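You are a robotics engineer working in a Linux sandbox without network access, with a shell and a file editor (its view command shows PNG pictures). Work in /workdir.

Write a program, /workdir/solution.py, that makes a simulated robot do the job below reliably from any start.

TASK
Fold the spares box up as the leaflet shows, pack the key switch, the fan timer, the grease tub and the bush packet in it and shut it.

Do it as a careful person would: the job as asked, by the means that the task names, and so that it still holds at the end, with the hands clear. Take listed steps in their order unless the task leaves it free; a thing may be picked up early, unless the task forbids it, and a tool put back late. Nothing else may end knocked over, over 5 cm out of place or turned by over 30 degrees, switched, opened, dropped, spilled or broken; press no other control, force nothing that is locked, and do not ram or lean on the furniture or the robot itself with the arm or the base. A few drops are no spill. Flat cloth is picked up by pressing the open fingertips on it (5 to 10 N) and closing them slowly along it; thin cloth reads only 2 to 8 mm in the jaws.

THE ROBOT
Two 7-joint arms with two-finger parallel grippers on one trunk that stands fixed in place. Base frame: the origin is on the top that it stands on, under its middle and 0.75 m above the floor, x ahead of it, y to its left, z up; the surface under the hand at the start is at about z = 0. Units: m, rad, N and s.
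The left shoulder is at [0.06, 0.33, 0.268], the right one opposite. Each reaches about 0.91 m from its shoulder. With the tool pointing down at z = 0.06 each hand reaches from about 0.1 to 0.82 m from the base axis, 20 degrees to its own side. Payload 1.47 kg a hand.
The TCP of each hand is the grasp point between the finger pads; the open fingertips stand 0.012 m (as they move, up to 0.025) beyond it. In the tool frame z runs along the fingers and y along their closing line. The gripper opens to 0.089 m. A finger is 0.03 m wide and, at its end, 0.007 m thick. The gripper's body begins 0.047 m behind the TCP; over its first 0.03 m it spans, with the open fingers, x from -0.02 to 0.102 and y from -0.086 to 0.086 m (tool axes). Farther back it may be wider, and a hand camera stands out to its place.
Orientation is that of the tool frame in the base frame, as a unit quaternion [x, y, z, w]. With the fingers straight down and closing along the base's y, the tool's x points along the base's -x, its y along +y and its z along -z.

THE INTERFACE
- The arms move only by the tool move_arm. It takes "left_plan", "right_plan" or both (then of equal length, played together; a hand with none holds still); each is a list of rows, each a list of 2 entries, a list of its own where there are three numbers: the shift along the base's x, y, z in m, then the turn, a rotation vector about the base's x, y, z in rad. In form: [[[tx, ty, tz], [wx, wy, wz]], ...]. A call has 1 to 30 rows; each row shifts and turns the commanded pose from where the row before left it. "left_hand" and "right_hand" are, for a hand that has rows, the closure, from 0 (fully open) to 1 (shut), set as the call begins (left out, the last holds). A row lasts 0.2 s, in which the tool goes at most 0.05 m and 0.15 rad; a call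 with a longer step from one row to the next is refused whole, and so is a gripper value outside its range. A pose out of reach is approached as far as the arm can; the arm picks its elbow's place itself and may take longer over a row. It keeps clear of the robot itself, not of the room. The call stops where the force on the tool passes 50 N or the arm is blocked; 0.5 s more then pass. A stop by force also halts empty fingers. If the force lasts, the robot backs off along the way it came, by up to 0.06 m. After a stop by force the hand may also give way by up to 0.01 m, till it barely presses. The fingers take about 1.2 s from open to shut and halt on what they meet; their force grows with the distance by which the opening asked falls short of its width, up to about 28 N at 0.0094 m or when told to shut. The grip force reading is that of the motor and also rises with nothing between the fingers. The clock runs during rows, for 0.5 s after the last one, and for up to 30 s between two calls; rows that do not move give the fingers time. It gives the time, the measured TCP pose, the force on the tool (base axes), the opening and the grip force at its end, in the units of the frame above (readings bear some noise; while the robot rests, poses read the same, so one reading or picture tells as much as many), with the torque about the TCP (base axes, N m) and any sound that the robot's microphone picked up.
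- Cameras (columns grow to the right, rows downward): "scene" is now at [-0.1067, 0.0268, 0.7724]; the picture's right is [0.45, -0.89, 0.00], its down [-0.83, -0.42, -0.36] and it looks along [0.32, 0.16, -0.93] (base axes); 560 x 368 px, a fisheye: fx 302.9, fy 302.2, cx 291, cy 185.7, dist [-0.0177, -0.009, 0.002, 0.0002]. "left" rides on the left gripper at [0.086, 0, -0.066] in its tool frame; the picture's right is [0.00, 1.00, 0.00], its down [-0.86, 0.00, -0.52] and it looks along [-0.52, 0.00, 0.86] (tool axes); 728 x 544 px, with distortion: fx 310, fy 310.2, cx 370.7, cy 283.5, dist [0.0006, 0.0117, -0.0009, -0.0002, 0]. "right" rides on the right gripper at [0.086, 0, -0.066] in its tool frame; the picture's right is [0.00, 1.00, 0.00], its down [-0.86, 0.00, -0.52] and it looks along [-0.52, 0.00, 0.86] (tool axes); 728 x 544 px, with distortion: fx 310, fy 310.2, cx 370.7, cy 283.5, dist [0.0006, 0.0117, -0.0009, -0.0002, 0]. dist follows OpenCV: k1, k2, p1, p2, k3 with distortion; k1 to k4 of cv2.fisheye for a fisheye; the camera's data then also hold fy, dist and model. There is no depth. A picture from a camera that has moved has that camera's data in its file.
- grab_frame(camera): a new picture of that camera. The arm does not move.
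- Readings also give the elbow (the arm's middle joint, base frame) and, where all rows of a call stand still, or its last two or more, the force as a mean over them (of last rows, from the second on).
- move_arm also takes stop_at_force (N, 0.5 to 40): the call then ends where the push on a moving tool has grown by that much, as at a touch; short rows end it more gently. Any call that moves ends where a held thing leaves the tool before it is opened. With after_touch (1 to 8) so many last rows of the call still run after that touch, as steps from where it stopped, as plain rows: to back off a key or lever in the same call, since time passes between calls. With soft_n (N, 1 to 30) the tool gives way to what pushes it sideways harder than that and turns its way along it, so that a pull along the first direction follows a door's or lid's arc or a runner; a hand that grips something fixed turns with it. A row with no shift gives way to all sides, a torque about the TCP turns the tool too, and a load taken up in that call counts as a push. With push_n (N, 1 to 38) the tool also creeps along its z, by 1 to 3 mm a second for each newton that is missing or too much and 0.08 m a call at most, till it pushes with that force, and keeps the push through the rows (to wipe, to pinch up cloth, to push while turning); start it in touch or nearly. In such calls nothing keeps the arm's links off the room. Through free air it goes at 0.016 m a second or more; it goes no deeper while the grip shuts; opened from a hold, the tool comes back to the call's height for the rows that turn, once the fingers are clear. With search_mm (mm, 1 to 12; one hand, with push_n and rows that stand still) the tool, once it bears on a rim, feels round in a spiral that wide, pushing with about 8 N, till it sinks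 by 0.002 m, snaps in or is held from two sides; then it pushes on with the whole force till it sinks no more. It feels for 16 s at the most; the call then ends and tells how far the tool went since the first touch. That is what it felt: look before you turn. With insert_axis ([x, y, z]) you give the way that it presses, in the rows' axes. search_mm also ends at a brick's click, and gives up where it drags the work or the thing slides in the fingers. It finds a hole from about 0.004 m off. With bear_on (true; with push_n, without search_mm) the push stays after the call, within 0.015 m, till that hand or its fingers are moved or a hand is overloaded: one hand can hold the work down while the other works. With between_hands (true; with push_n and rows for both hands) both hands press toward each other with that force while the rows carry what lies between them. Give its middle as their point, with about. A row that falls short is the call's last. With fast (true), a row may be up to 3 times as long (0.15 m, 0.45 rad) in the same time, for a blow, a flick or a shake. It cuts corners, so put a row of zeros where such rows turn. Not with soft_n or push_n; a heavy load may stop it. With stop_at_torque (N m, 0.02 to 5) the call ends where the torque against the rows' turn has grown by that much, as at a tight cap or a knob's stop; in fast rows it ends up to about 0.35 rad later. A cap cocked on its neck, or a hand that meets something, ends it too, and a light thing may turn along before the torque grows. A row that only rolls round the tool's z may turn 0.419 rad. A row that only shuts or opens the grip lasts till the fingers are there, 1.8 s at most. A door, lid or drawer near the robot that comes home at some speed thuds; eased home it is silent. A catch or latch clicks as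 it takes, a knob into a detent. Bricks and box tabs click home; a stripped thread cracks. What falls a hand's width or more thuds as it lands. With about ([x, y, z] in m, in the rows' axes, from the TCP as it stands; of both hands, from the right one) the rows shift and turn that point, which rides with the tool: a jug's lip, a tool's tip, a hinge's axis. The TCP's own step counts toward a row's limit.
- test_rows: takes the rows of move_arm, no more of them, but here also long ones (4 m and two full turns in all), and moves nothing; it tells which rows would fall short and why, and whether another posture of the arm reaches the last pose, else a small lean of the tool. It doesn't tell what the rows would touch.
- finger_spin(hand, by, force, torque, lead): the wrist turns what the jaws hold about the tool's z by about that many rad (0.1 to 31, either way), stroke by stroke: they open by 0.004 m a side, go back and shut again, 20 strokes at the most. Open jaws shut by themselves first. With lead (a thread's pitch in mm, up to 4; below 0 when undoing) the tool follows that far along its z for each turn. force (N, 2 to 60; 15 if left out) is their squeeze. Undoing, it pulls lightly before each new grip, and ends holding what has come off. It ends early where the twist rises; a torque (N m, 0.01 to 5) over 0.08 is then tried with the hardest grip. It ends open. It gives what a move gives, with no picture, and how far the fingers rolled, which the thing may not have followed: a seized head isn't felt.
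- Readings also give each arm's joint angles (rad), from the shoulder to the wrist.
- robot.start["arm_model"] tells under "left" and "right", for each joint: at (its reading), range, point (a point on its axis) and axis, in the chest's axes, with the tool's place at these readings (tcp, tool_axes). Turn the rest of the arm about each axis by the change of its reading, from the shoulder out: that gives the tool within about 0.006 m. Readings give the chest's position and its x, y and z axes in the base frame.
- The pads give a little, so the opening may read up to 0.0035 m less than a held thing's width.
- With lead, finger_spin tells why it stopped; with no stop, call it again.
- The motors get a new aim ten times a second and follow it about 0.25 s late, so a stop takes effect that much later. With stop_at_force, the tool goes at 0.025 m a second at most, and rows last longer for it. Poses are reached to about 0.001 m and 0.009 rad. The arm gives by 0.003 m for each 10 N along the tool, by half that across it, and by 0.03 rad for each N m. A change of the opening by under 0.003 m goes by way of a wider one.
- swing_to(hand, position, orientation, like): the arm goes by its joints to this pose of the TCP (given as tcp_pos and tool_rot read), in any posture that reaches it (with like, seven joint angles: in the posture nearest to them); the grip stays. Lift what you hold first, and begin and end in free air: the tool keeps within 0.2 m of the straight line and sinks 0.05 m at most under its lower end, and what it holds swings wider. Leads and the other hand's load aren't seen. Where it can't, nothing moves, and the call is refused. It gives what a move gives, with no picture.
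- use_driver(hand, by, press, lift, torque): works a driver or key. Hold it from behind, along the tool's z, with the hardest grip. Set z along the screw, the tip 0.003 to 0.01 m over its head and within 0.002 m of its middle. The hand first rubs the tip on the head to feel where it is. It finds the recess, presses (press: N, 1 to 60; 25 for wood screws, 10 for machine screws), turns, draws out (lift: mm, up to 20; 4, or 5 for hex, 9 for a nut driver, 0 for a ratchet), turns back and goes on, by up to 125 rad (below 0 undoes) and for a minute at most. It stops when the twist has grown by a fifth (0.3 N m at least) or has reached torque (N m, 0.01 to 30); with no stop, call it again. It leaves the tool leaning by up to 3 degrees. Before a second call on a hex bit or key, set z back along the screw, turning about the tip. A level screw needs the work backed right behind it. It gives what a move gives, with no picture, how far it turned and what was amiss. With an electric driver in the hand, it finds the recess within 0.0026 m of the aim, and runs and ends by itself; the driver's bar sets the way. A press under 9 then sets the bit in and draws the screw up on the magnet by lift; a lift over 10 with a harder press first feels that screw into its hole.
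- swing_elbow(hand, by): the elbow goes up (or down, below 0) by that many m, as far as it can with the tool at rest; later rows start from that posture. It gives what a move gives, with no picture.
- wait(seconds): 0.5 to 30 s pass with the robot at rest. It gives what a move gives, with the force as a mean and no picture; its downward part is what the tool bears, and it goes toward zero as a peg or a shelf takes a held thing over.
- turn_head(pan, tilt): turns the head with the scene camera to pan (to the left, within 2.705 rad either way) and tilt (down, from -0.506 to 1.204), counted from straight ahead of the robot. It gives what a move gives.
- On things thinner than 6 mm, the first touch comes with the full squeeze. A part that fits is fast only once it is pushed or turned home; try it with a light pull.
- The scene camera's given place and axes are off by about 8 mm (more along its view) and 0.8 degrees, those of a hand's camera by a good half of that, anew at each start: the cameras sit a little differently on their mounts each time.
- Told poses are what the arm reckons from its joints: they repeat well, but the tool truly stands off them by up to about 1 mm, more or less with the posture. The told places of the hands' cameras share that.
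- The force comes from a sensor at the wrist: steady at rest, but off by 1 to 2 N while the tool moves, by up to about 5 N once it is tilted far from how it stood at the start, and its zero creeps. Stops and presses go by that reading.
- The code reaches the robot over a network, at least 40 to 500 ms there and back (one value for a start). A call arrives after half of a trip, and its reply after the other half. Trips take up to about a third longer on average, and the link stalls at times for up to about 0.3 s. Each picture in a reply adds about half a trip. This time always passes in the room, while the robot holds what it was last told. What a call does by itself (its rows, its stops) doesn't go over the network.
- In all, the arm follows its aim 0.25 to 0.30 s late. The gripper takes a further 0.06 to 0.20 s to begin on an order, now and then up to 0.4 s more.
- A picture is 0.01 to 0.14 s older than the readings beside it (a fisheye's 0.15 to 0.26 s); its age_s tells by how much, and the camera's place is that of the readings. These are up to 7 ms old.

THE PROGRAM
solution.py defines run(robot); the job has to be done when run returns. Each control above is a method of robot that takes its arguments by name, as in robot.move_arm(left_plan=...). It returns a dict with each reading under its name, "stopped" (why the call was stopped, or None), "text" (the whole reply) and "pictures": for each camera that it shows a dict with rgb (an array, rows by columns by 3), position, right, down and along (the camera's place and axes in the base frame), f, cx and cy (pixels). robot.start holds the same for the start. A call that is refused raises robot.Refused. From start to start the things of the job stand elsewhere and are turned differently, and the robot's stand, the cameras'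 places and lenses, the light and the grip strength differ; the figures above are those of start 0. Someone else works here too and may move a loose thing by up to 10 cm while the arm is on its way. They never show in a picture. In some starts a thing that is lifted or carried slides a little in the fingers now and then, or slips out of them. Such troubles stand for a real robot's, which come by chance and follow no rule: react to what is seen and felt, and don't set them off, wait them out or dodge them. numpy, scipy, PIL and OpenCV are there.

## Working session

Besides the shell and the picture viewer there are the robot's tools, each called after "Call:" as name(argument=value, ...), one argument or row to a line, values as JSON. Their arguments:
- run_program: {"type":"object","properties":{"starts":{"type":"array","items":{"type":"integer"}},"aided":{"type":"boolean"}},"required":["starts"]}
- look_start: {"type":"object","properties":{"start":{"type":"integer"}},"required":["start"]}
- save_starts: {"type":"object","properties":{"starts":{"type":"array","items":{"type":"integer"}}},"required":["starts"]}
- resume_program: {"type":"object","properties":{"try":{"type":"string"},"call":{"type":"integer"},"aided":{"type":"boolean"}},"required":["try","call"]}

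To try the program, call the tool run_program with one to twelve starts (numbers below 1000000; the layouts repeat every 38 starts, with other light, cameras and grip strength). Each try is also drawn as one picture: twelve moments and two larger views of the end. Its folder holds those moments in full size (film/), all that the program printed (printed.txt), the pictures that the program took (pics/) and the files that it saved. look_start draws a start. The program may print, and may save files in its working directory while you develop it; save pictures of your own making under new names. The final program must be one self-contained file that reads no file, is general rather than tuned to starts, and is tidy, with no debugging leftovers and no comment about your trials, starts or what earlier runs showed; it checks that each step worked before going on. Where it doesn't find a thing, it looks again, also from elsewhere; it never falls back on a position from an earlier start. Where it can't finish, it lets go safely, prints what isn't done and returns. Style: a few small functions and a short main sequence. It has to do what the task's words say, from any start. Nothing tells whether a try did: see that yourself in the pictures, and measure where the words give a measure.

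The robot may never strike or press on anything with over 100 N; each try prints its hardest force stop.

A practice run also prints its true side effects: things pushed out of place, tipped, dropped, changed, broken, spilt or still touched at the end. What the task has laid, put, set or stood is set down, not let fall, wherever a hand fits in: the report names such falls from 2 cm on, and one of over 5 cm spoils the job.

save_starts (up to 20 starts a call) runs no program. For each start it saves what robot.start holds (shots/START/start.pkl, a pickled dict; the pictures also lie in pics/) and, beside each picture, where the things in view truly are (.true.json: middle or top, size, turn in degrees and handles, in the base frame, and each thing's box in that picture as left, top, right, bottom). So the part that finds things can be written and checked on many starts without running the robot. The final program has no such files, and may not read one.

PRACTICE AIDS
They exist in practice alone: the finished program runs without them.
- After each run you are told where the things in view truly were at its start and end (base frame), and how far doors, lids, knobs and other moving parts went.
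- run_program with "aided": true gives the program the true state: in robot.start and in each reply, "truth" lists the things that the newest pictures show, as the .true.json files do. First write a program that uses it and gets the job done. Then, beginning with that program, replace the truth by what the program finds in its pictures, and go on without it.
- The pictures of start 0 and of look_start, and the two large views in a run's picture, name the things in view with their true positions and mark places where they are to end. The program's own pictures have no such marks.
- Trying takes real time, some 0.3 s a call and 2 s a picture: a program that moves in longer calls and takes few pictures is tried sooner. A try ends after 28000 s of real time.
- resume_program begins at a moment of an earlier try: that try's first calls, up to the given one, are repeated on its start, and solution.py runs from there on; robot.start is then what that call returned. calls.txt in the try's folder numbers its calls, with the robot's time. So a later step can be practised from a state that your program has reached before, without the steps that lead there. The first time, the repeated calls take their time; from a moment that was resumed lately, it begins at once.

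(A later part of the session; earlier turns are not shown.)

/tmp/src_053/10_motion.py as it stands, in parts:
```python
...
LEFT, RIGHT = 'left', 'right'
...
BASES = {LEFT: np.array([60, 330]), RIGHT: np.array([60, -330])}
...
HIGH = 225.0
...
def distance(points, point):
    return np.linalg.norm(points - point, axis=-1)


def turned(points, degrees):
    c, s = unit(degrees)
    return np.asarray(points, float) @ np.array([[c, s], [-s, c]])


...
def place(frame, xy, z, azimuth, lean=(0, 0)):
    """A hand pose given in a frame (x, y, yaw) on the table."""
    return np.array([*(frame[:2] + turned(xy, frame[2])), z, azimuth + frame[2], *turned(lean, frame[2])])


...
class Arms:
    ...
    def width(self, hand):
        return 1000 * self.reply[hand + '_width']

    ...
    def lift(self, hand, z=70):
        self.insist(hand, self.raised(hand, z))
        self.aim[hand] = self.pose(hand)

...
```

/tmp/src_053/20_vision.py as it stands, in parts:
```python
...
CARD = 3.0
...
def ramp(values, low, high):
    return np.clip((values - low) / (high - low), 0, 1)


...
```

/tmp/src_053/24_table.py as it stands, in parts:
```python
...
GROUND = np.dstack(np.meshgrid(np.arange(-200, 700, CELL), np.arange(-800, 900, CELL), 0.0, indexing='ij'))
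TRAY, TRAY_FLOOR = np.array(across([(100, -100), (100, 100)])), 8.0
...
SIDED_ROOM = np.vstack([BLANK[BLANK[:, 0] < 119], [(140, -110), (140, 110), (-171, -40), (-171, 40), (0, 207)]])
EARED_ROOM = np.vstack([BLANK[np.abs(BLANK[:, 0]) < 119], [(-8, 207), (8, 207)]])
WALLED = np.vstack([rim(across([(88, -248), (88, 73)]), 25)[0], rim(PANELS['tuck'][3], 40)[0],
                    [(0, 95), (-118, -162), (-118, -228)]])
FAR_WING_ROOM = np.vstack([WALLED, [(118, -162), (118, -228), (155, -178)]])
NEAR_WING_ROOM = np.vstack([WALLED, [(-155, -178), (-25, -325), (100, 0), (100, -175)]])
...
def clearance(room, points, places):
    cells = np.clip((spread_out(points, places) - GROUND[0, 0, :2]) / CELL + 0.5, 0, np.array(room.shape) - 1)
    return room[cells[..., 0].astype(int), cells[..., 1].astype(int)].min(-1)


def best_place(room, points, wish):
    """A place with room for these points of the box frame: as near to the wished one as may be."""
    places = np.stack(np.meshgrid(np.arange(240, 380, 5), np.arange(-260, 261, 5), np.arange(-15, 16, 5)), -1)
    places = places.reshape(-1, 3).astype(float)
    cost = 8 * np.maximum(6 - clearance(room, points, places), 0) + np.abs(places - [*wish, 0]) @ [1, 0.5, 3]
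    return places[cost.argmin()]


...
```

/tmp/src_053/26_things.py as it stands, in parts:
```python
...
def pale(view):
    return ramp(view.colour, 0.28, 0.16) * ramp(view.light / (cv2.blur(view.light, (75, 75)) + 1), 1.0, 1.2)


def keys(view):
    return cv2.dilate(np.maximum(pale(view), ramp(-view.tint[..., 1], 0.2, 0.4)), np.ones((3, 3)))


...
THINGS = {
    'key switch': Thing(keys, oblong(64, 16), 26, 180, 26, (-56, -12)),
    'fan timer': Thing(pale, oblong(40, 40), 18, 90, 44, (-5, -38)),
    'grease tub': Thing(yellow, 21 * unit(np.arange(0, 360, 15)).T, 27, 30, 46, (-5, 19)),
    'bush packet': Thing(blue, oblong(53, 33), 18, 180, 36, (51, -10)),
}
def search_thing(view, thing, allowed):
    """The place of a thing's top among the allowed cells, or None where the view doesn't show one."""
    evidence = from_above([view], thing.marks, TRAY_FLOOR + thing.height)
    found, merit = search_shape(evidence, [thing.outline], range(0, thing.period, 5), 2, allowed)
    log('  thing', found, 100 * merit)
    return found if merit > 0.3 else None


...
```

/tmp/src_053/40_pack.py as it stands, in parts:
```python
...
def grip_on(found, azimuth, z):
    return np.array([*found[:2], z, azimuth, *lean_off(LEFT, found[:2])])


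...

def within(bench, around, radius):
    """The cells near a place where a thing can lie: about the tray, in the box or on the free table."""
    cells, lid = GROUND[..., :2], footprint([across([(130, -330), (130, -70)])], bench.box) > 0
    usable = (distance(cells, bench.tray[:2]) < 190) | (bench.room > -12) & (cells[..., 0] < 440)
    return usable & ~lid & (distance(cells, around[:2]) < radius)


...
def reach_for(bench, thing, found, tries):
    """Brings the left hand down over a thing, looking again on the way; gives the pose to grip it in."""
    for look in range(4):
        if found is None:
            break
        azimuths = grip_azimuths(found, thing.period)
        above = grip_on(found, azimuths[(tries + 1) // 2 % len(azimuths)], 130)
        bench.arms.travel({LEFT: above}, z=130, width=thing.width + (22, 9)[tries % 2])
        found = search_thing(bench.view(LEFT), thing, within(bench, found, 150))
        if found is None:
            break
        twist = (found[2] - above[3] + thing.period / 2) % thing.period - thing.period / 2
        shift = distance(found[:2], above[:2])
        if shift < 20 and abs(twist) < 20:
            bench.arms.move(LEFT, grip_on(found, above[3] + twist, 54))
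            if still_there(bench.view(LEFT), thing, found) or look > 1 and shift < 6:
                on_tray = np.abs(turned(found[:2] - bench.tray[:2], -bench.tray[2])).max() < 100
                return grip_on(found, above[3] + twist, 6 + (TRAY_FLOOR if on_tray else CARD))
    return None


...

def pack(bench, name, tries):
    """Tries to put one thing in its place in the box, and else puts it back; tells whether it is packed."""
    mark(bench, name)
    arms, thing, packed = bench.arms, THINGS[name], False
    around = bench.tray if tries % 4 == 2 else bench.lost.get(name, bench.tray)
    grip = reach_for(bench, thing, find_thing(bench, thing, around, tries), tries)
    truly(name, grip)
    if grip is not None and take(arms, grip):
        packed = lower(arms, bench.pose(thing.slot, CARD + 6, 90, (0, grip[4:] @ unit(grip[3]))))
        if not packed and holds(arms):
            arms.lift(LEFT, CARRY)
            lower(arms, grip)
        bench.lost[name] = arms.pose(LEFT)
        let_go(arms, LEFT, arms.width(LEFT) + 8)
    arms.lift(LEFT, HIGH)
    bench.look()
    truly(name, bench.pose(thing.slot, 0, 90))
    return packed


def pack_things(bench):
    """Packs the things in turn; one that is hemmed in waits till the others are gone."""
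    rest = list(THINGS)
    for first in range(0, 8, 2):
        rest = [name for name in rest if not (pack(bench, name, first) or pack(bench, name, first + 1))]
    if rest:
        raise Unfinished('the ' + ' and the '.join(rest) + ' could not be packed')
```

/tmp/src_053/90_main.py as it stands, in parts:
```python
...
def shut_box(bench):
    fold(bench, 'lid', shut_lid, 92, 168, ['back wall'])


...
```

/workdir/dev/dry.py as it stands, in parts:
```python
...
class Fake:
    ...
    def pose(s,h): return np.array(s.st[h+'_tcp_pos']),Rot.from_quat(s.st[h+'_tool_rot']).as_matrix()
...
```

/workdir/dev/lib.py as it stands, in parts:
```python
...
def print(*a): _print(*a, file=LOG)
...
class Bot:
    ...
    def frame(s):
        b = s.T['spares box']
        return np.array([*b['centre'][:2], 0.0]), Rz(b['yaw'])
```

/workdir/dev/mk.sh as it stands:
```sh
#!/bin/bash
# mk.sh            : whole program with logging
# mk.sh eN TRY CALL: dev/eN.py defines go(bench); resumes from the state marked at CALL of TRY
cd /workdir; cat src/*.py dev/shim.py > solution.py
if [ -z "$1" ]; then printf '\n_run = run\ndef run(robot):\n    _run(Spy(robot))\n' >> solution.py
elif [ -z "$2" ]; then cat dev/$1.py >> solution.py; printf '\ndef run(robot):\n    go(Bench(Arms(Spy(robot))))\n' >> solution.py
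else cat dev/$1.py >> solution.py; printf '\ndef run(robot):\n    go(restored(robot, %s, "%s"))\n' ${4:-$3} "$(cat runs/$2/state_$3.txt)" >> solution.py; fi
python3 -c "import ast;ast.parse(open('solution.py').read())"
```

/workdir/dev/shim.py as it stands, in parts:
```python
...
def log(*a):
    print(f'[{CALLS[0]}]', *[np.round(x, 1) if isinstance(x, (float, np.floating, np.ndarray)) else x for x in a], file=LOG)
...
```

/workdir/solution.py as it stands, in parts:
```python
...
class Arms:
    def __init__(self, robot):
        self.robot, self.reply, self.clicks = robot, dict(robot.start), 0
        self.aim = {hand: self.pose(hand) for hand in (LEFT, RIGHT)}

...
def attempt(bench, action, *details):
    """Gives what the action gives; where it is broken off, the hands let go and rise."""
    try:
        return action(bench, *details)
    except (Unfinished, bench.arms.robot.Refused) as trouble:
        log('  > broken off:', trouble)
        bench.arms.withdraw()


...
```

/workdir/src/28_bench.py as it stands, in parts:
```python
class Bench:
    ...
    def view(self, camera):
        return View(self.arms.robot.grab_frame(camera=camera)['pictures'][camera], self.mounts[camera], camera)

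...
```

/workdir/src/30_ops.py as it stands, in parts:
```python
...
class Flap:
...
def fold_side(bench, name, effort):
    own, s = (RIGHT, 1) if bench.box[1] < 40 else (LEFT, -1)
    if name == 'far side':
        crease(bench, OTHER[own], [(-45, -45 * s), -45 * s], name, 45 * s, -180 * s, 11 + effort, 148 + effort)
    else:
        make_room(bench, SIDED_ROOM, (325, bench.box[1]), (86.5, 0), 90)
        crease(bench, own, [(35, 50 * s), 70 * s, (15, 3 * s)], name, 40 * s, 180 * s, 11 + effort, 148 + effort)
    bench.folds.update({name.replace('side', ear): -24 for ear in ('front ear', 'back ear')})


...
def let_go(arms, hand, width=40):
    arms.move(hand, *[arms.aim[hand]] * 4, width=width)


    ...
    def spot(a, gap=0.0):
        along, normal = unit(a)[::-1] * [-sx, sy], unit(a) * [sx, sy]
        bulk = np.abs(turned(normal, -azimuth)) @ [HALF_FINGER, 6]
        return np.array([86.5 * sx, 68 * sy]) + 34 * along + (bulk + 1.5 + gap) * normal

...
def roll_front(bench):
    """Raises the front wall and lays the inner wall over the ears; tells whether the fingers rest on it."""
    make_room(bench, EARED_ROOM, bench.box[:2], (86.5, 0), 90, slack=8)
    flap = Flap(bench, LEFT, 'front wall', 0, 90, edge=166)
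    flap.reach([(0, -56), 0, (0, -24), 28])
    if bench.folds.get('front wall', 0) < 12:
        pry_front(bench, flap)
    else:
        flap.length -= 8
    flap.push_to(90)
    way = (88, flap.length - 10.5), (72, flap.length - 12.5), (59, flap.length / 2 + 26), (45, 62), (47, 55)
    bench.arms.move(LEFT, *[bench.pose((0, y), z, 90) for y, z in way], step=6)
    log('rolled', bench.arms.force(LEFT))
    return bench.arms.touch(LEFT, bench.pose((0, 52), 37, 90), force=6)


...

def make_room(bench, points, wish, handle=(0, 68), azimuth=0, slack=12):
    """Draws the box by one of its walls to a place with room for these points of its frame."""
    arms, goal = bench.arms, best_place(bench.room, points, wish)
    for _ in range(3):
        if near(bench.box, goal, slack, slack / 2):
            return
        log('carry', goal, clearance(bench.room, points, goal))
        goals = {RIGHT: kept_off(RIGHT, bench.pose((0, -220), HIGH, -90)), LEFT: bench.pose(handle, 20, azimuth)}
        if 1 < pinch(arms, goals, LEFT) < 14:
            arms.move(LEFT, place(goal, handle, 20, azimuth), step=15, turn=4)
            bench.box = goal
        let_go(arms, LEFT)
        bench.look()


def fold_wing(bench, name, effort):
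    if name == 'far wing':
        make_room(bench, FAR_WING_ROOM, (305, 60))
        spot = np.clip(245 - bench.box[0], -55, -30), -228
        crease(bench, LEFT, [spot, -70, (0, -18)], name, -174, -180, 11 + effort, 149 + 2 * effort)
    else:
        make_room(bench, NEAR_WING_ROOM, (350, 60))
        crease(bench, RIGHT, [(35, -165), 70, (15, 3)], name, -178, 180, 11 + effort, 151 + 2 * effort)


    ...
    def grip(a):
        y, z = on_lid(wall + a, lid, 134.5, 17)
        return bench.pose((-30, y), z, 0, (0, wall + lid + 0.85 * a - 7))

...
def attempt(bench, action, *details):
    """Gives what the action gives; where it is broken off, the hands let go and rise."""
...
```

```bash
cd /workdir && for d in runs/04[5-9]_* runs/05*; do sed -n '/== key switch/,/== lid/p' $d/log.txt | grep -E -A3 -B2 "left the tool" | grep -v -E "scan|fit|down" | sed -E 's/> stopped in (row [0-9]+).*/SLIP \1/; s/along.across//; s/ +/ /g' | tr '\n' '|' | cut -c1-330 | sed "s#^#${d##*/}: #"; done; ls -d runs/04[5-9]_* runs/05* | while read d; do grep -l "== bush" $d/log.txt; done | wc -l
```

```text
045_start23: [447] grip 26.0 [0.1 0.1 1.1]|[449] SLIP row 1|[451] carried 0.0 [0.1 0.1 0.2] [296.1 46.7 72.1 89.8 0.2 1.4]|[458] truly key switch [168.4 72.2] yaw -74.9 z [0.008, 0.036] tilt 0 age 0|--|[522] grip 45.6 [0. 0. 0.8]|[525] SLIP row 7|[525] carried 0.0 [-0.2 0.5 0.5] [309.4 220.6 72.4 81.8 -0. -0.2]|[532] truly grease tub [217.3 
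048_start11: [479] grip 26.4 [0.7 0.1 0.7]|[481] SLIP row 1|[487] truly key switch [252.6 53.2] yaw 46.6 z [0.008, 0.036] tilt 0 age 0|[487] == key switch t=990|
048_start6: [487] grip 44.0 [-0.4 0. -0.1]|[489] SLIP row 1|[491] carried 0.0 [-0.6 -0.2 -0.3] [ 348.4 -138.6 71.9 88.9 0.4 -0.1]|[498] truly fan timer [192.8 137.7] yaw -8.0 z [0.008, 0.04] tilt 0 age 0|
053_start112: [491] grip 36.4 [-1.2 0.4 0.4]|[493] SLIP row 16|[493] carried 0.0 [-0.3 0.2 0.2] [317.8 60. 72.8 27.2 1.6 1.3]|[500] truly bush packet [139. 121.8] yaw -87.0 z [0.008, 0.036] tilt 6 age 0|
053_start144: [463] grip 36.0 [ 0.4 0.6 -0.6]|[465] SLIP row 9|[465] carried 0.0 [ 0.6 0.5 -0.8] [343.8 -32.8 72. 49.5 0.2 -0.3]|[472] truly bush packet [104.4 91.3] yaw 85.1 z [0.0, 0.022] tilt 0 age 0|
44
```

```bash
cd /workdir && python3 - <<'E'
import re
def sub(f,a,b):
    s=open(f).read(); assert s.count(a)==1,(f,a,s.count(a)); open(f,'w').write(s.replace(a,b))
T='src/26_things.py';P='src/40_pack.py';O='src/30_ops.py'
sub(T,"""    return cv2.dilate(np.maximum(pale(view), ramp(-view.tint[..., 1], 0.2, 0.4)), np.ones((3, 3)))
""","""    red = ramp(-view.tint[..., 1], 0.12, 0.25)
    return cv2.morphologyEx(np.maximum(pale(view), red), cv2.MORPH_CLOSE, np.ones((5, 5)))
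""")
sub(T,"merit > 0.3 else","merit > 0.25 else")
sub(P,"""    return usable & ~lid & (distance(cells, around[:2]) < radius)
""","""    return usable & ~lid & (distance(cells, BASES[LEFT]) > 125) & (distance(cells, around[:2]) < radius)
""")
sub(O,'''def make_room(bench, points, wish, handle=(0, 68), azimuth=0, slack=12):
    """Draws the box by one of its walls to a place with room for these points of its frame."""
    arms, goal = bench.arms, best_place(bench.room, points, wish)
''','''def draw_box(bench, goal, handle=(0, 68), azimuth=0, slack=12, z=20):
    """Draws the box by one of its walls to another place."""
    arms = bench.arms
''')
sub(O,"log('carry', goal, clearance(bench.room, points, goal))","log('carry', goal)")
sub(O,"LEFT: bench.pose(handle, 20, azimuth)}","LEFT: bench.pose(handle, z, azimuth)}")
sub(O,"place(goal, handle, 20, azimuth)","place(goal, handle, z, azimuth)")
sub(O,"make_room(bench, SIDED_ROOM, (325, bench.box[1]), (86.5, 0), 90)","draw_box(bench, best_place(bench.room, SIDED_ROOM, (325, bench.box[1])), (86.5, 0), 90)")
sub(O,"make_room(bench, EARED_ROOM, bench.box[:2], (86.5, 0), 90, slack=8)","draw_box(bench, best_place(bench.room, EARED_ROOM, bench.box[:2]), (86.5, 0), 90, slack=8)")
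sub(O,"make_room(bench, FAR_WING_ROOM, (305, 60))","draw_box(bench, best_place(bench.room, FAR_WING_ROOM, (305, 60)))")
s=open(O).read(); s=s.replace("make_room(bench, NEAR_WING_ROOM, (350, 60))","draw_box(bench, best_place(bench.room, NEAR_WING_ROOM, (350, 60)))"); open(O,'w').write(s)
sub(P,'''def pack(bench, name, tries):''','''def make_way(bench, grip):
    """Draws the box away from a thing that lies so near to its wall that the fingers have no room."""
    gap = np.max(np.abs(turned(grip[:2] - bench.box[:2], -bench.box[2])) - (88, 73))
    if 0 < gap < 50:
        room = np.minimum(bench.room, distance(GROUND[..., :2], grip[:2]) - 55)
        draw_box(bench, best_place(room, WALLED, bench.box[:2]), z=36)


def pack(bench, name, tries):''')
sub(P,'''        let_go(arms, LEFT, arms.width(LEFT) + 8)
    arms.lift(LEFT, HIGH)
''','''        let_go(arms, LEFT, arms.width(LEFT) + 8)
    elif grip is not None and not on_tray(bench, grip):
        make_way(bench, grip)
    arms.lift(LEFT, HIGH)
''')
sub(P,'''                on_tray = np.abs(turned(found[:2] - bench.tray[:2], -bench.tray[2])).max() < 100
                return grip_on(found, above[3] + twist, 6 + (TRAY_FLOOR if on_tray else CARD))
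''','''                return grip_on(found, above[3] + twist, 6 + (TRAY_FLOOR if on_tray(bench, found) else CARD))
''')
sub(P,'''def within(bench, around, radius):''','''def on_tray(bench, spot):
    return np.abs(turned(spot[:2] - bench.tray[:2], -bench.tray[2])).max() < 100


def within(bench, around, radius):''')
sub(P,'''        rest = [name for name in rest if not (pack(bench, name, first) or pack(bench, name, first + 1))]
''','''        rest = [name for name in rest if not any(attempt(bench, pack, name, first + more) for more in (0, 1))]
''')
E
grep -n make_room src/* dev/dry.py
cat > dev/e19.py <<'E'

def go(bench):
    names = list(THINGS)
    rest = names[3:] if bench.lost else names
    for first in range(0, 8, 2):
        rest = [name for name in rest if not any(attempt(bench, pack, name, first + more) for more in (0, 1))]
    log('rest', rest)
    shut_box(bench)
    log('DONE')
E
bash dev/mk.sh e19 053_start144 472
```

```text
(no output)
```

Call:
resume_program(
  try="053_start144",
  call=472,
  aided=true,
)

```text
start 144: the program ran to its end; ended at 996 s after 101 calls; force stops 0; side effects: none; picture: runs/054_start144/film.png
truly, at the start (base frame, m): spares box middle [0.284, -0.212, 0.002], turned 164.0 degrees; key switch middle [0.261, 0.158, 0.022], turned -91.0 degrees; spares box inside top [0.283, -0.214, 0.003], turned 164.0 degrees; fan timer middle [0.351, 0.172, 0.024], turned -91.0 degrees; grease tub middle [0.355, 0.077, 0.022], turned -91.0 degrees; bush packet middle [0.264, 0.061, 0.019], turned -1.0 degrees; spares tray middle [0.31, 0.123, 0.007], turned -91.0 degrees; fan vane middle [0.442, -0.19, 0.655], turned 0.0 degrees; fan vane middle [0.442, -0.26, 0.655], turned 0.0 degrees; fan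 vane middle [0.442, -0.12, 0.655], turned 0.0 degrees; spares box inner wall middle [0.324, -0.072, 0.002], turned to 0.0 degrees (shut 90.0, open 0.0); rim cap middle [0.442, -0.33, 0.645], turned -90.0 degrees; spares box left side middle [0.389, -0.242, 0.002], turned to 0.0 degrees (shut 90.0, open 0.0); spares box front wall middle [0.31, -0.122, 0.002], turned to -0.0 degrees (shut 90.0, open 0.0); spares box left front ear middle [0.415, -0.149, 0.002], turned to -0.0 degrees (shut 90.0, open 0.0); box leaflet middle [0.574, -0.271, 0.133], turned -101.0 degrees
truly, at the end (base frame, m): spares box inside top [0.348, -0.153, 0.003], turned 180.0 degrees; spares box wall top middle [0.348, -0.083, 0.047], turned to 84.7 degrees (shut 90.0, open 0.0); spares box lid middle [0.348, -0.157, 0.043], turned to 93.4 degrees (shut 90.0, open 0.0); spares box inner wall middle [0.348, -0.087, 0.025], turned to 94.3 degrees (shut 90.0, open 0.0); spares box front wall middle [0.348, -0.08, 0.024], turned to 89.4 degrees (shut 90.0, open 0.0); spares box lid flap middle [0.348, -0.091, 0.022], turned to 86.7 degrees (shut 90.0, open 0.0); spares box back wall middle [0.347, -0.224, 0.024], turned to 89.4 degrees (shut 90.0, open 0.0); spares box right lid wing middle [0.265, -0.155, 0.026], turned to 87.6 degrees (shut 90.0, open 0.0); spares box left lid wing middle [0.43, -0.156, 0.026], turned to 87.6 degrees (shut 90.0, open 0.0); spares box right side middle [0.261, -0.151, 0.024], turned to 89.6 degrees (shut 90.0, open 0.0); spares box left side middle [0.434, -0.152, 0.024], turned to 89.8 degrees (shut 90.0, open 0.0); box leaflet middle [0.574, -0.271, 0.133], turned -101.0 degrees; spares tray middle [0.31, 0.123, 0.007], turned -91.0 degrees; rim cap middle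 [0.442, -0.33, 0.645], turned -90.0 degrees; rim cap middle [0.442, -0.375, 0.645], turned -90.0 degrees; blue work shorts middle [0.391, -0.655, 0.029], its own corners (two of the hem, then the upper outer ends) [[0.356, -0.701, 0.002], [0.453, -0.69, 0.001], [0.458, -0.696, 0.035], [0.391, -0.742, 0.001]], the middle of its top edge [0.479, -0.644, 0.055], 24% lying open
truly, parts that move: spares box inner wall turns from 90 (shut) to 0 (open) degrees: 0 at the start, 0 to 108.9 on the way, 94.3 at the end; spares box left side turns from 90 (shut) to 0 (open) degrees: 0 at the start, 0 to 146.7 on the way, 89.8 at the end; spares box front wall turns from 90 (shut) to 0 (open) degrees: -0 at the start, -0 to 92.2 on the way, 89.4 at the end; spares box left front ear turns from 90 (shut) to 0 (open) degrees: -0 at the start, -27.9 to 166 on the way, 89.6 at the end; spares box wall top turns from 90 (shut) to 0 (open) degrees: -0 at the start, -0.1 to 97.8 on the way, 84.7 at the end; spares box back wall turns from 90 (shut) to 0 (open) degrees: -0 at the start, -0.3 to 90.8 on the way, 89.4 at the end; spares box right side turns from 90 (shut) to 0 (open) degrees: 0 at the start, 0 to 144.2 on the way, 89.6 at the end; spares box left back ear turns from 90 (shut) to 0 (open) degrees: 0 at the start, -27.9 to 171.2 on the way, 96 at the end
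```

```bash
cd /workdir; grep -v -E "scan" runs/054_*/log.txt | cut -c1-170 | head -50
```

```text
[472] == bush packet t=847
[476]   thing [316.   0.   0.] 70.7
[479]   thing [320.  -4.   0.] 74.8
[481]   still 67.5
[484]   thing [320.   0. 170.] 78.1
[486]   still 74.1
[486]   truly bush packet along/across [-4.6 -2.8] yaw 4.0 z [0.0, 0.022] tilt 0 age 0
[487] down [320.   0.   9. -10.   0.  -0.] 45.7 [0.4 1.5 0.4]
[487] carry [ 345. -150.    0.]
[490] pinch 9.5 [ 0.3  0.6 -0.8]
[496]   fit q=86 [ 344.2 -152.4   -0.4] err [ 0.2 -1.4 -0.4] FS=89 NS=88 FFE=90/90 NFE=90/90 FBE=98 NBE=92 FW=89/89 WT=90/85 IW=90/94 BW=45/42 L=5/8 FW=87/87 NW=84/86 T=7
[501]   fit q=87 [ 343.8 -151.9   -0.4] err [-0.2 -0.9 -0.4] FS=89 NS=89 FFE=90/90 NFE=90/90 FBE=98 NBE=92 FW=89/89 WT=90/85 IW=90/94 BW=45/42 L=5/8 FW=87/87 NW=85/86 T=7
[501]   truly bush packet along/across [159.7  80.8] yaw 84.4 z [0.0, 0.022] tilt 0 age 0
[501] == bush packet t=886
[504]   thing [312.  -8. 175.] 81.1
[507]   thing [316.  -4.   0.] 82.6
[509]   still 79.1
[509]   truly bush packet along/across [-1.  2.] yaw -6.0 z [0.0, 0.022] tilt 0 age 0
[510] down [316.  -4.   9.   0.   0.  -0.] 20.7 [0.1 0.9 0.2]
[516]   fit q=87 [ 344.1 -151.9   -0.4] err [ 0.1 -0.9 -0.4] FS=89 NS=89 FFE=90/90 NFE=90/90 FBE=98 NBE=92 FW=90/89 WT=90/85 IW=90/94 BW=45/42 L=5/8 FW=87/87 NW=84/86 T=7
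[516]   truly bush packet along/across [159.7  81.2] yaw 84.4 z [0.0, 0.022] tilt 0 age 0
[516] == bush packet t=910
[520]   thing [320.   4. 175.] 81.4
[523]   thing [320.  -4.   0.] 81.6
[525]   still 79.1
[525]   truly bush packet along/across [-5.  2.] yaw -6.0 z [0.0, 0.022] tilt 0 age 0
[526] down [320.  -4.   9.   0.   0.  -0.] 10.1 [0.1 1.1 0.5]
[527] grip 36.0 [0.9 0.7 3. ]
[529] carried 36.0 [ 0.2  0.3 -1. ] [ 394.3 -163.    72.    89.8   -0.1    0.2]
[530] set 6.3 36.0 [-0.3  0.5  0.1]
[536]   fit q=85 [ 345.6 -151.7   -0.5] err [-0.4 -0.7 -0.5] FS=89 NS=89 FFE=90/90 NFE=90/90 FBE=98 NBE=92 FW=90/89 WT=90/85 IW=90/94 BW=45/42 L=5/8 FW=87/87 NW=84/86 T=7
[536]   truly bush packet along/across [-6.9 -0.6] yaw 0.5 z [0.003, 0.025] tilt 0 age 0
[536] rest []
[536] == lid t=944
[542] pressed [-2.   2.2 10.5] [376.7 -73.9  46.3  89.3   5.1  12.3]
[543] bear [-3.3  5.8 17.5] [377.4 -75.1  46.1  89.4   4.9  12.4]
[545] under [0.  0.2 0.1] [ 333.7 -348.8  104.5  -90.6   -0.4  -40. ]
[546] behind [ 0.3 -0.2  0.3]
[547] upright [-0.1 -2.5 -0.3]
[548]    snap [ 347. -152.   -1.] BW=91 L=22 NW=86 T=77 WT=85
[549] lower 58 [ 1.3 -0.6  2.6] [-2.8  4.  16.8]
[550]    snap [ 347. -152.   -1.] BW=91 FW=87 L=56 NW=87 T=77 WT=85
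[553] lower 69 [0.4 0.4 3.1] [ 1.  -0.1 -0.6]
[554]    snap [ 347. -152.   -1.] BW=91 L=64 NW=87 T=77 WT=85
[556] lower 84 [-2.9 -2.4 13.7] [ 0.9  1.5 -0.3]
[557]    snap [ 347. -152.   -1.] BW=91 L=76 NW=87 T=103 WT=85
[559] lower 90 [-1.8  1.8 10.6] [ 0.9  0.  -0.3]
[560]    snap [ 347. -152.   -1.] BW=90 L=90 NW=88 T=90 WT=85
[565] pressed [-1.9 -0.2 10.3] 50.7
[566]    snap [ 347. -152.    0.] BW=90 L=93 NW=88 WT=85
```

```bash
cd /workdir && cat > dev/final.py <<'E'
"""Builds the final solution.py from src/, without the logging calls."""
import ast, glob, re, builtins, sys
text = ''.join(open(f).read() for f in sorted(glob.glob('/workdir/src/*.py')))
drop = set()
for node in ast.walk(ast.parse(text)):
    if isinstance(node, ast.Expr) and isinstance(node.value, ast.Call) and getattr(node.value.func, 'id', '') in ('log', 'snap', 'mark', 'report', 'truly'):
        drop |= set(range(node.lineno, node.end_lineno + 1))
text = ''.join(l for i, l in enumerate(text.splitlines(True), 1) if i not in drop)
text = text.replace('except (Unfinished, bench.arms.robot.Refused) as trouble:', 'except (Unfinished, bench.arms.robot.Refused):')
tree = ast.parse(text)
loads = {n.id for n in ast.walk(tree) if isinstance(n, ast.Name) and isinstance(n.ctx, ast.Load)} | {n.attr for n in ast.walk(tree) if isinstance(n, ast.Attribute)}
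stores = {n.id for n in ast.walk(tree) if isinstance(n, ast.Name) and isinstance(n.ctx, ast.Store)} | {n.name for n in ast.walk(tree) if isinstance(n, (ast.FunctionDef, ast.ClassDef, ast.ExceptHandler))} | {n.arg for n in ast.walk(tree) if isinstance(n, ast.arg)} | {a.asname or a.name for n in ast.walk(tree) if isinstance(n, (ast.Import, ast.ImportFrom)) for a in n.names}
names = {n.id for n in ast.walk(tree) if isinstance(n, ast.Name) and isinstance(n.ctx, ast.Load)}
print('undefined', names - stores - set(dir(builtins)), 'unused', stores - loads - {'_', None, 'run', '__init__'})
for f in ast.walk(tree):
    if isinstance(f, ast.FunctionDef):
        used = {n.id for n in ast.walk(f) if isinstance(n, ast.Name) and isinstance(n.ctx, ast.Load)}
        un = ({n.id for n in ast.walk(f) if isinstance(n, ast.Name) and isinstance(n.ctx, ast.Store)} | {a.arg for a in f.args.args}) - used - {'_'}
        if un: print(' unused in', f.name, un)
print(len(text.splitlines()), 'lines; longest', max(map(len, text.splitlines())))
open(sys.argv[1] if len(sys.argv) > 1 else '/workdir/solution.py', 'w').write(text)
E
python3 dev/final.py /tmp/final.py; bash dev/mk.sh
```

```text
undefined set() unused set()
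 unused in lift_lid {'name'}
 unused in raise_back {'effort', 'name'}
 unused in shut_lid {'effort', 'name'}
1242 lines; longest 120
```

Call:
run_program(
  starts=[151,152,153,156,157,163,165,168,173,177,179,186],
  aided=true,
)

```text
start 151: the program ran to its end; ended at 1048 s after 586 calls; force stops 0; side effects: none; picture: runs/055_start151/film.png
truly, at the start (base frame, m): spares box middle [0.174, 0.121, 0.002], turned -30.0 degrees; key switch middle [0.153, 0.602, 0.022], turned -47.0 degrees; spares box inside top [0.175, 0.122, 0.003], turned -30.0 degrees; fan timer middle [0.208, 0.674, 0.024], turned -47.0 degrees; grease tub middle [0.277, 0.608, 0.022], turned -47.0 degrees; bush packet middle [0.223, 0.534, 0.019], turned 43.0 degrees; box leaflet middle [0.581, 0.243, 0.133], turned -81.0 degrees; spares box right back ear middle [0.315, 0.149, 0.002], turned to 0.0 degrees (shut 90.0, open 0.0); spares box right side middle [0.269, 0.067, 0.002], turned to 0.0 degrees (shut 90.0, open 0.0); spares box right lid wing middle [0.352, 0.234, 0.002], turned to 0.0 degrees (shut 90.0, open 0.0); spares box right front ear middle [0.221, -0.017, 0.002], turned to -0.0 degrees (shut 90.0, open 0.0); blue work shorts middle [0.39, -0.255, 0.029], its own corners (two of the hem, then the upper outer ends) [[0.356, -0.301, 0.002], [0.452, -0.29, 0.001], [0.458, -0.296, 0.035], [0.391, -0.342, 0.001]], the middle of its top edge [0.479, -0.244, 0.055], 24% lying open; spares tray middle [0.213, 0.61, 0.007], turned -47.0 degrees; spares box back wall middle [0.221, 0.203, 0.002], turned to -0.0 degrees (shut 90.0, open 0.0); spares box lid middle [0.265, 0.28, 0.002], turned to 0.0 degrees (shut 90.0, open 0.0); spares box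 front wall middle [0.128, 0.039, 0.002], turned to -0.0 degrees (shut 90.0, open 0.0)
truly, at the end (base frame, m): spares box inside top [0.357, 0.193, 0.003], turned 179.0 degrees; spares box wall top middle [0.358, 0.264, 0.047], turned to 86.4 degrees (shut 90.0, open 0.0); spares box lid middle [0.357, 0.189, 0.046], turned to 92.0 degrees (shut 90.0, open 0.0); spares box lid flap middle [0.358, 0.256, 0.027], turned to 88.0 degrees (shut 90.0, open 0.0); spares box inner wall middle [0.358, 0.26, 0.025], turned to 92.7 degrees (shut 90.0, open 0.0); spares box front wall middle [0.358, 0.267, 0.024], turned to 89.4 degrees (shut 90.0, open 0.0); spares box back wall middle [0.356, 0.123, 0.024], turned to 88.8 degrees (shut 90.0, open 0.0); spares box right lid wing middle [0.275, 0.193, 0.029], turned to 87.5 degrees (shut 90.0, open 0.0); spares box left lid wing middle [0.44, 0.191, 0.029], turned to 87.5 degrees (shut 90.0, open 0.0); spares box right side middle [0.27, 0.196, 0.024], turned to 89.2 degrees (shut 90.0, open 0.0); spares box left side middle [0.444, 0.194, 0.024], turned to 89.3 degrees (shut 90.0, open 0.0); box leaflet middle [0.581, 0.243, 0.133], turned -81.0 degrees; blue work shorts middle [0.39, -0.255, 0.029], its own corners (two of the hem, then the upper outer ends) [[0.356, -0.301, 0.002], [0.452, -0.29, 0.001], [0.458, -0.296, 0.035], [0.391, -0.342, 0.001]], the middle of its top edge [0.479, -0.243, 0.055], 24% lying open; rim cap middle [0.442, 0.025, 0.645], turned -90.0 degrees; rim cap middle [0.442, 0.07, 0.645], turned -90.0 degrees; rim cap middle [0.442, -0.02, 0.645], turned -90.0 degrees
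truly, parts that move: spares box right back ear turns from 90 (shut) to 0 (open) degrees: 0 at the start, -21.5 to 148.5 on the way, 89.5 at the end; spares box right side turns from 90 (shut) to 0 (open) degrees: 0 at the start, 0 to 143.8 on the way, 89.2 at the end; spares box right lid wing turns from 90 (shut) to 0 (open) degrees: 0 at the start, -0.1 to 148.1 on the way, 87.5 at the end; spares box right front ear turns from 90 (shut) to 0 (open) degrees: -0 at the start, -21.5 to 159.9 on the way, 89.6 at the end; spares box back wall turns from 90 (shut) to 0 (open) degrees: -0 at the start, -0.7 to 90.7 on the way, 88.8 at the end; spares box lid turns from 90 (shut) to 0 (open) degrees: 0 at the start, -0.3 to 92 on the way, 92 at the end; spares box front wall turns from 90 (shut) to 0 (open) degrees: -0 at the start, -0.1 to 92.4 on the way, 89.4 at the end; spares box wall top turns from 90 (shut) to 0 (open) degrees: -0 at the start, -0 to 98 on the way, 86.4 at the end

start 152: the program ran to its end; ended at 892 s after 521 calls; force stops 0; side effects: none; picture: runs/055_start152/film.png
truly, at the start (base frame, m): spares box middle [0.213, -0.179, 0.002], turned 167.0 degrees; key switch middle [0.248, 0.241, 0.022], turned -175.0 degrees; spares box inside top [0.212, -0.18, 0.003], turned 167.0 degrees; fan timer middle [0.271, 0.153, 0.024], turned -175.0 degrees; grease tub middle [0.176, 0.139, 0.022], turned -175.0 degrees; bush packet middle [0.152, 0.228, 0.019], turned -85.0 degrees; rim cap middle [0.442, 0.235, 0.645], turned -90.0 degrees; rim cap middle [0.442, 0.19, 0.645], turned -90.0 degrees; rim cap middle [0.442, 0.28, 0.645], turned -90.0 degrees; spares box left front ear middle [0.341, -0.109, 0.002],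 turned to -0.0 degrees (shut 90.0, open 0.0); spares box front wall middle [0.234, -0.087, 0.002], turned to -0.0 degrees (shut 90.0, open 0.0); spares box wall top middle [0.24, -0.062, 0.002], turned to -0.0 degrees (shut 90.0, open 0.0); spares box inner wall middle [0.246, -0.037, 0.002], turned to 0.0 degrees (shut 90.0, open 0.0); fan vane middle [0.442, -0.09, 0.655], turned 0.0 degrees; spares box left side middle [0.319, -0.203, 0.002], turned to 0.0 degrees (shut 90.0, open 0.0); spares tray middle [0.217, 0.188, 0.007], turned -175.0 degrees
truly, at the end (base frame, m): spares box middle [0.353, -0.002, 0.002], turned 179.0 degrees; spares box inside top [0.353, -0.004, 0.003], turned 179.0 degrees; spares box wall top middle [0.354, 0.067, 0.047], turned to 86.4 degrees (shut 90.0, open 0.0); spares box lid middle [0.353, -0.008, 0.044], turned to 93.3 degrees (shut 90.0, open 0.0); spares box inner wall middle [0.353, 0.063, 0.025], turned to 92.7 degrees (shut 90.0, open 0.0); spares box front wall middle [0.354, 0.07, 0.024], turned to 89.4 degrees (shut 90.0, open 0.0); spares box lid flap middle [0.353, 0.059, 0.023], turned to 86.8 degrees (shut 90.0, open 0.0); spares box back wall middle [0.352, -0.074, 0.024], turned to 89.1 degrees (shut 90.0, open 0.0); spares box left lid wing middle [0.435, -0.006, 0.027], turned to 87.6 degrees (shut 90.0, open 0.0); spares box right lid wing middle [0.27, -0.004, 0.027], turned to 87.6 degrees (shut 90.0, open 0.0); spares box left side middle [0.439, -0.003, 0.024], turned to 89.7 degrees (shut 90.0, open 0.0); spares box right side middle [0.266, -0.001, 0.024], turned to 89.5 degrees (shut 90.0, open 0.0); box leaflet middle [0.591, -0.156, 0.133], turned -86.0 degrees; spares tray middle [0.217, 0.188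, 0.007], turned -175.0 degrees; rim cap middle [0.442, -0.23, 0.645], turned -90.0 degrees; fan vane middle [0.442, 0.05, 0.655], turned 0.0 degrees
truly, parts that move: spares box left front ear turns from 90 (shut) to 0 (open) degrees: -0 at the start, -27.9 to 167.8 on the way, 89.6 at the end; spares box front wall turns from 90 (shut) to 0 (open) degrees: -0 at the start, -0 to 92.3 on the way, 89.4 at the end; spares box wall top turns from 90 (shut) to 0 (open) degrees: -0 at the start, -0.1 to 98.1 on the way, 86.4 at the end; spares box inner wall turns from 90 (shut) to 0 (open) degrees: 0 at the start, 0 to 107.9 on the way, 92.7 at the end; spares box left side turns from 90 (shut) to 0 (open) degrees: 0 at the start, 0 to 146.7 on the way, 89.7 at the end; spares box right front ear turns from 90 (shut) to 0 (open) degrees: -0 at the start, -27.9 to 152 on the way, 89.6 at the end; spares box left back ear turns from 90 (shut) to 0 (open) degrees: 0 at the start, -27.9 to 172 on the way, 94.8 at the end; spares box back wall turns from 90 (shut) to 0 (open) degrees: -0 at the start, -0.3 to 90.8 on the way, 89.1 at the end

start 153: the program ran to its end; ended at 988 s after 600 calls; force stops 0; side effects: none; picture: runs/055_start153/film.png
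truly, at the start (base frame, m): spares box middle [0.204, 0.147, 0.002], turned 160.0 degrees; key switch middle [0.154, 0.594, 0.022], turned -82.0 degrees; spares box inside top [0.203, 0.145, 0.003], turned 160.0 degrees; fan timer middle [0.241, 0.622, 0.024], turned -82.0 degrees; grease tub middle [0.26, 0.529, 0.022], turned -82.0 degrees; bush packet middle [0.174, 0.499, 0.019], turned 8.0 degrees; box leaflet middle [0.58, 0.241, 0.133], turned -90.0 degrees; spares box left back ear middle [0.275, 0.022, 0.002], turned to 0.0 degrees (shut 90.0, open 0.0); spares box left side middle [0.306, 0.11, 0.002], turned to 0.0 degrees (shut 90.0, open 0.0); spares box left front ear middle [0.339, 0.201, 0.002], turned to -0.0 degrees (shut 90.0, open 0.0); blue work shorts middle [0.39, -0.255, 0.029], its own corners (two of the hem, then the upper outer ends) [[0.356, -0.301, 0.002], [0.452, -0.29, 0.001], [0.458, -0.296, 0.035], [0.391, -0.342, 0.001]], the middle of its top edge [0.479, -0.244, 0.055], 24% lying open; spares box left lid wing middle [0.234, -0.062, 0.002], turned to 0.0 degrees (shut 90.0, open 0.0); fan vane middle [0.442, 0.14, 0.655], turned 0.0 degrees; spares tray middle [0.209, 0.567, 0.007], turned -82.0 degrees; spares box back wall middle [0.172, 0.058, 0.002], turned to -0.0 degrees (shut 90.0, open 0.0); spares box lid middle [0.142, -0.026, 0.002], turned to 0.0 degrees (shut 90.0, open 0.0)
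truly, at the end (base frame, m): spares box inside top [0.356, 0.194, 0.003], turned 180.0 degrees; spares box wall top middle [0.356, 0.265, 0.047], turned to 87.4 degrees (shut 90.0, open 0.0); spares box lid middle [0.356, 0.191, 0.045], turned to 91.4 degrees (shut 90.0, open 0.0); spares box lid flap middle [0.356, 0.257, 0.026], turned to 88.8 degrees (shut 90.0, open 0.0); spares box inner wall middle [0.356, 0.261, 0.025], turned to 91.7 degrees (shut 90.0, open 0.0); spares box front wall middle [0.356, 0.268, 0.024], turned to 89.3 degrees (shut 90.0, open 0.0); spares box back wall middle [0.356, 0.124, 0.024], turned to 89.8 degrees (shut 90.0, open 0.0); spares box right lid wing middle [0.273, 0.194, 0.028], turned to 87.5 degrees (shut 90.0, open 0.0); spares box left lid wing middle [0.439, 0.193, 0.028], turned to 87.5 degrees (shut 90.0, open 0.0); spares box right side middle [0.269, 0.196, 0.024], turned to 89.2 degrees (shut 90.0, open 0.0); spares box left side middle [0.443, 0.196, 0.024], turned to 89.3 degrees (shut 90.0, open 0.0); box leaflet middle [0.58, 0.241, 0.133], turned -90.0 degrees; blue work shorts middle [0.39, -0.255, 0.028], its own corners (two of the hem, then the upper outer ends) [[0.356, -0.301, 0.002], [0.452, -0.29, 0.001], [0.458, -0.295, 0.036], [0.391, -0.342, 0.001]], the middle of its top edge [0.479, -0.242, 0.055], 24% lying open; rim cap middle [0.442, 0.025, 0.645], turned -90.0 degrees; rim cap middle [0.442, 0.07, 0.645], turned -90.0 degrees; rim cap middle [0.442, -0.02, 0.645], turned -90.0 degrees
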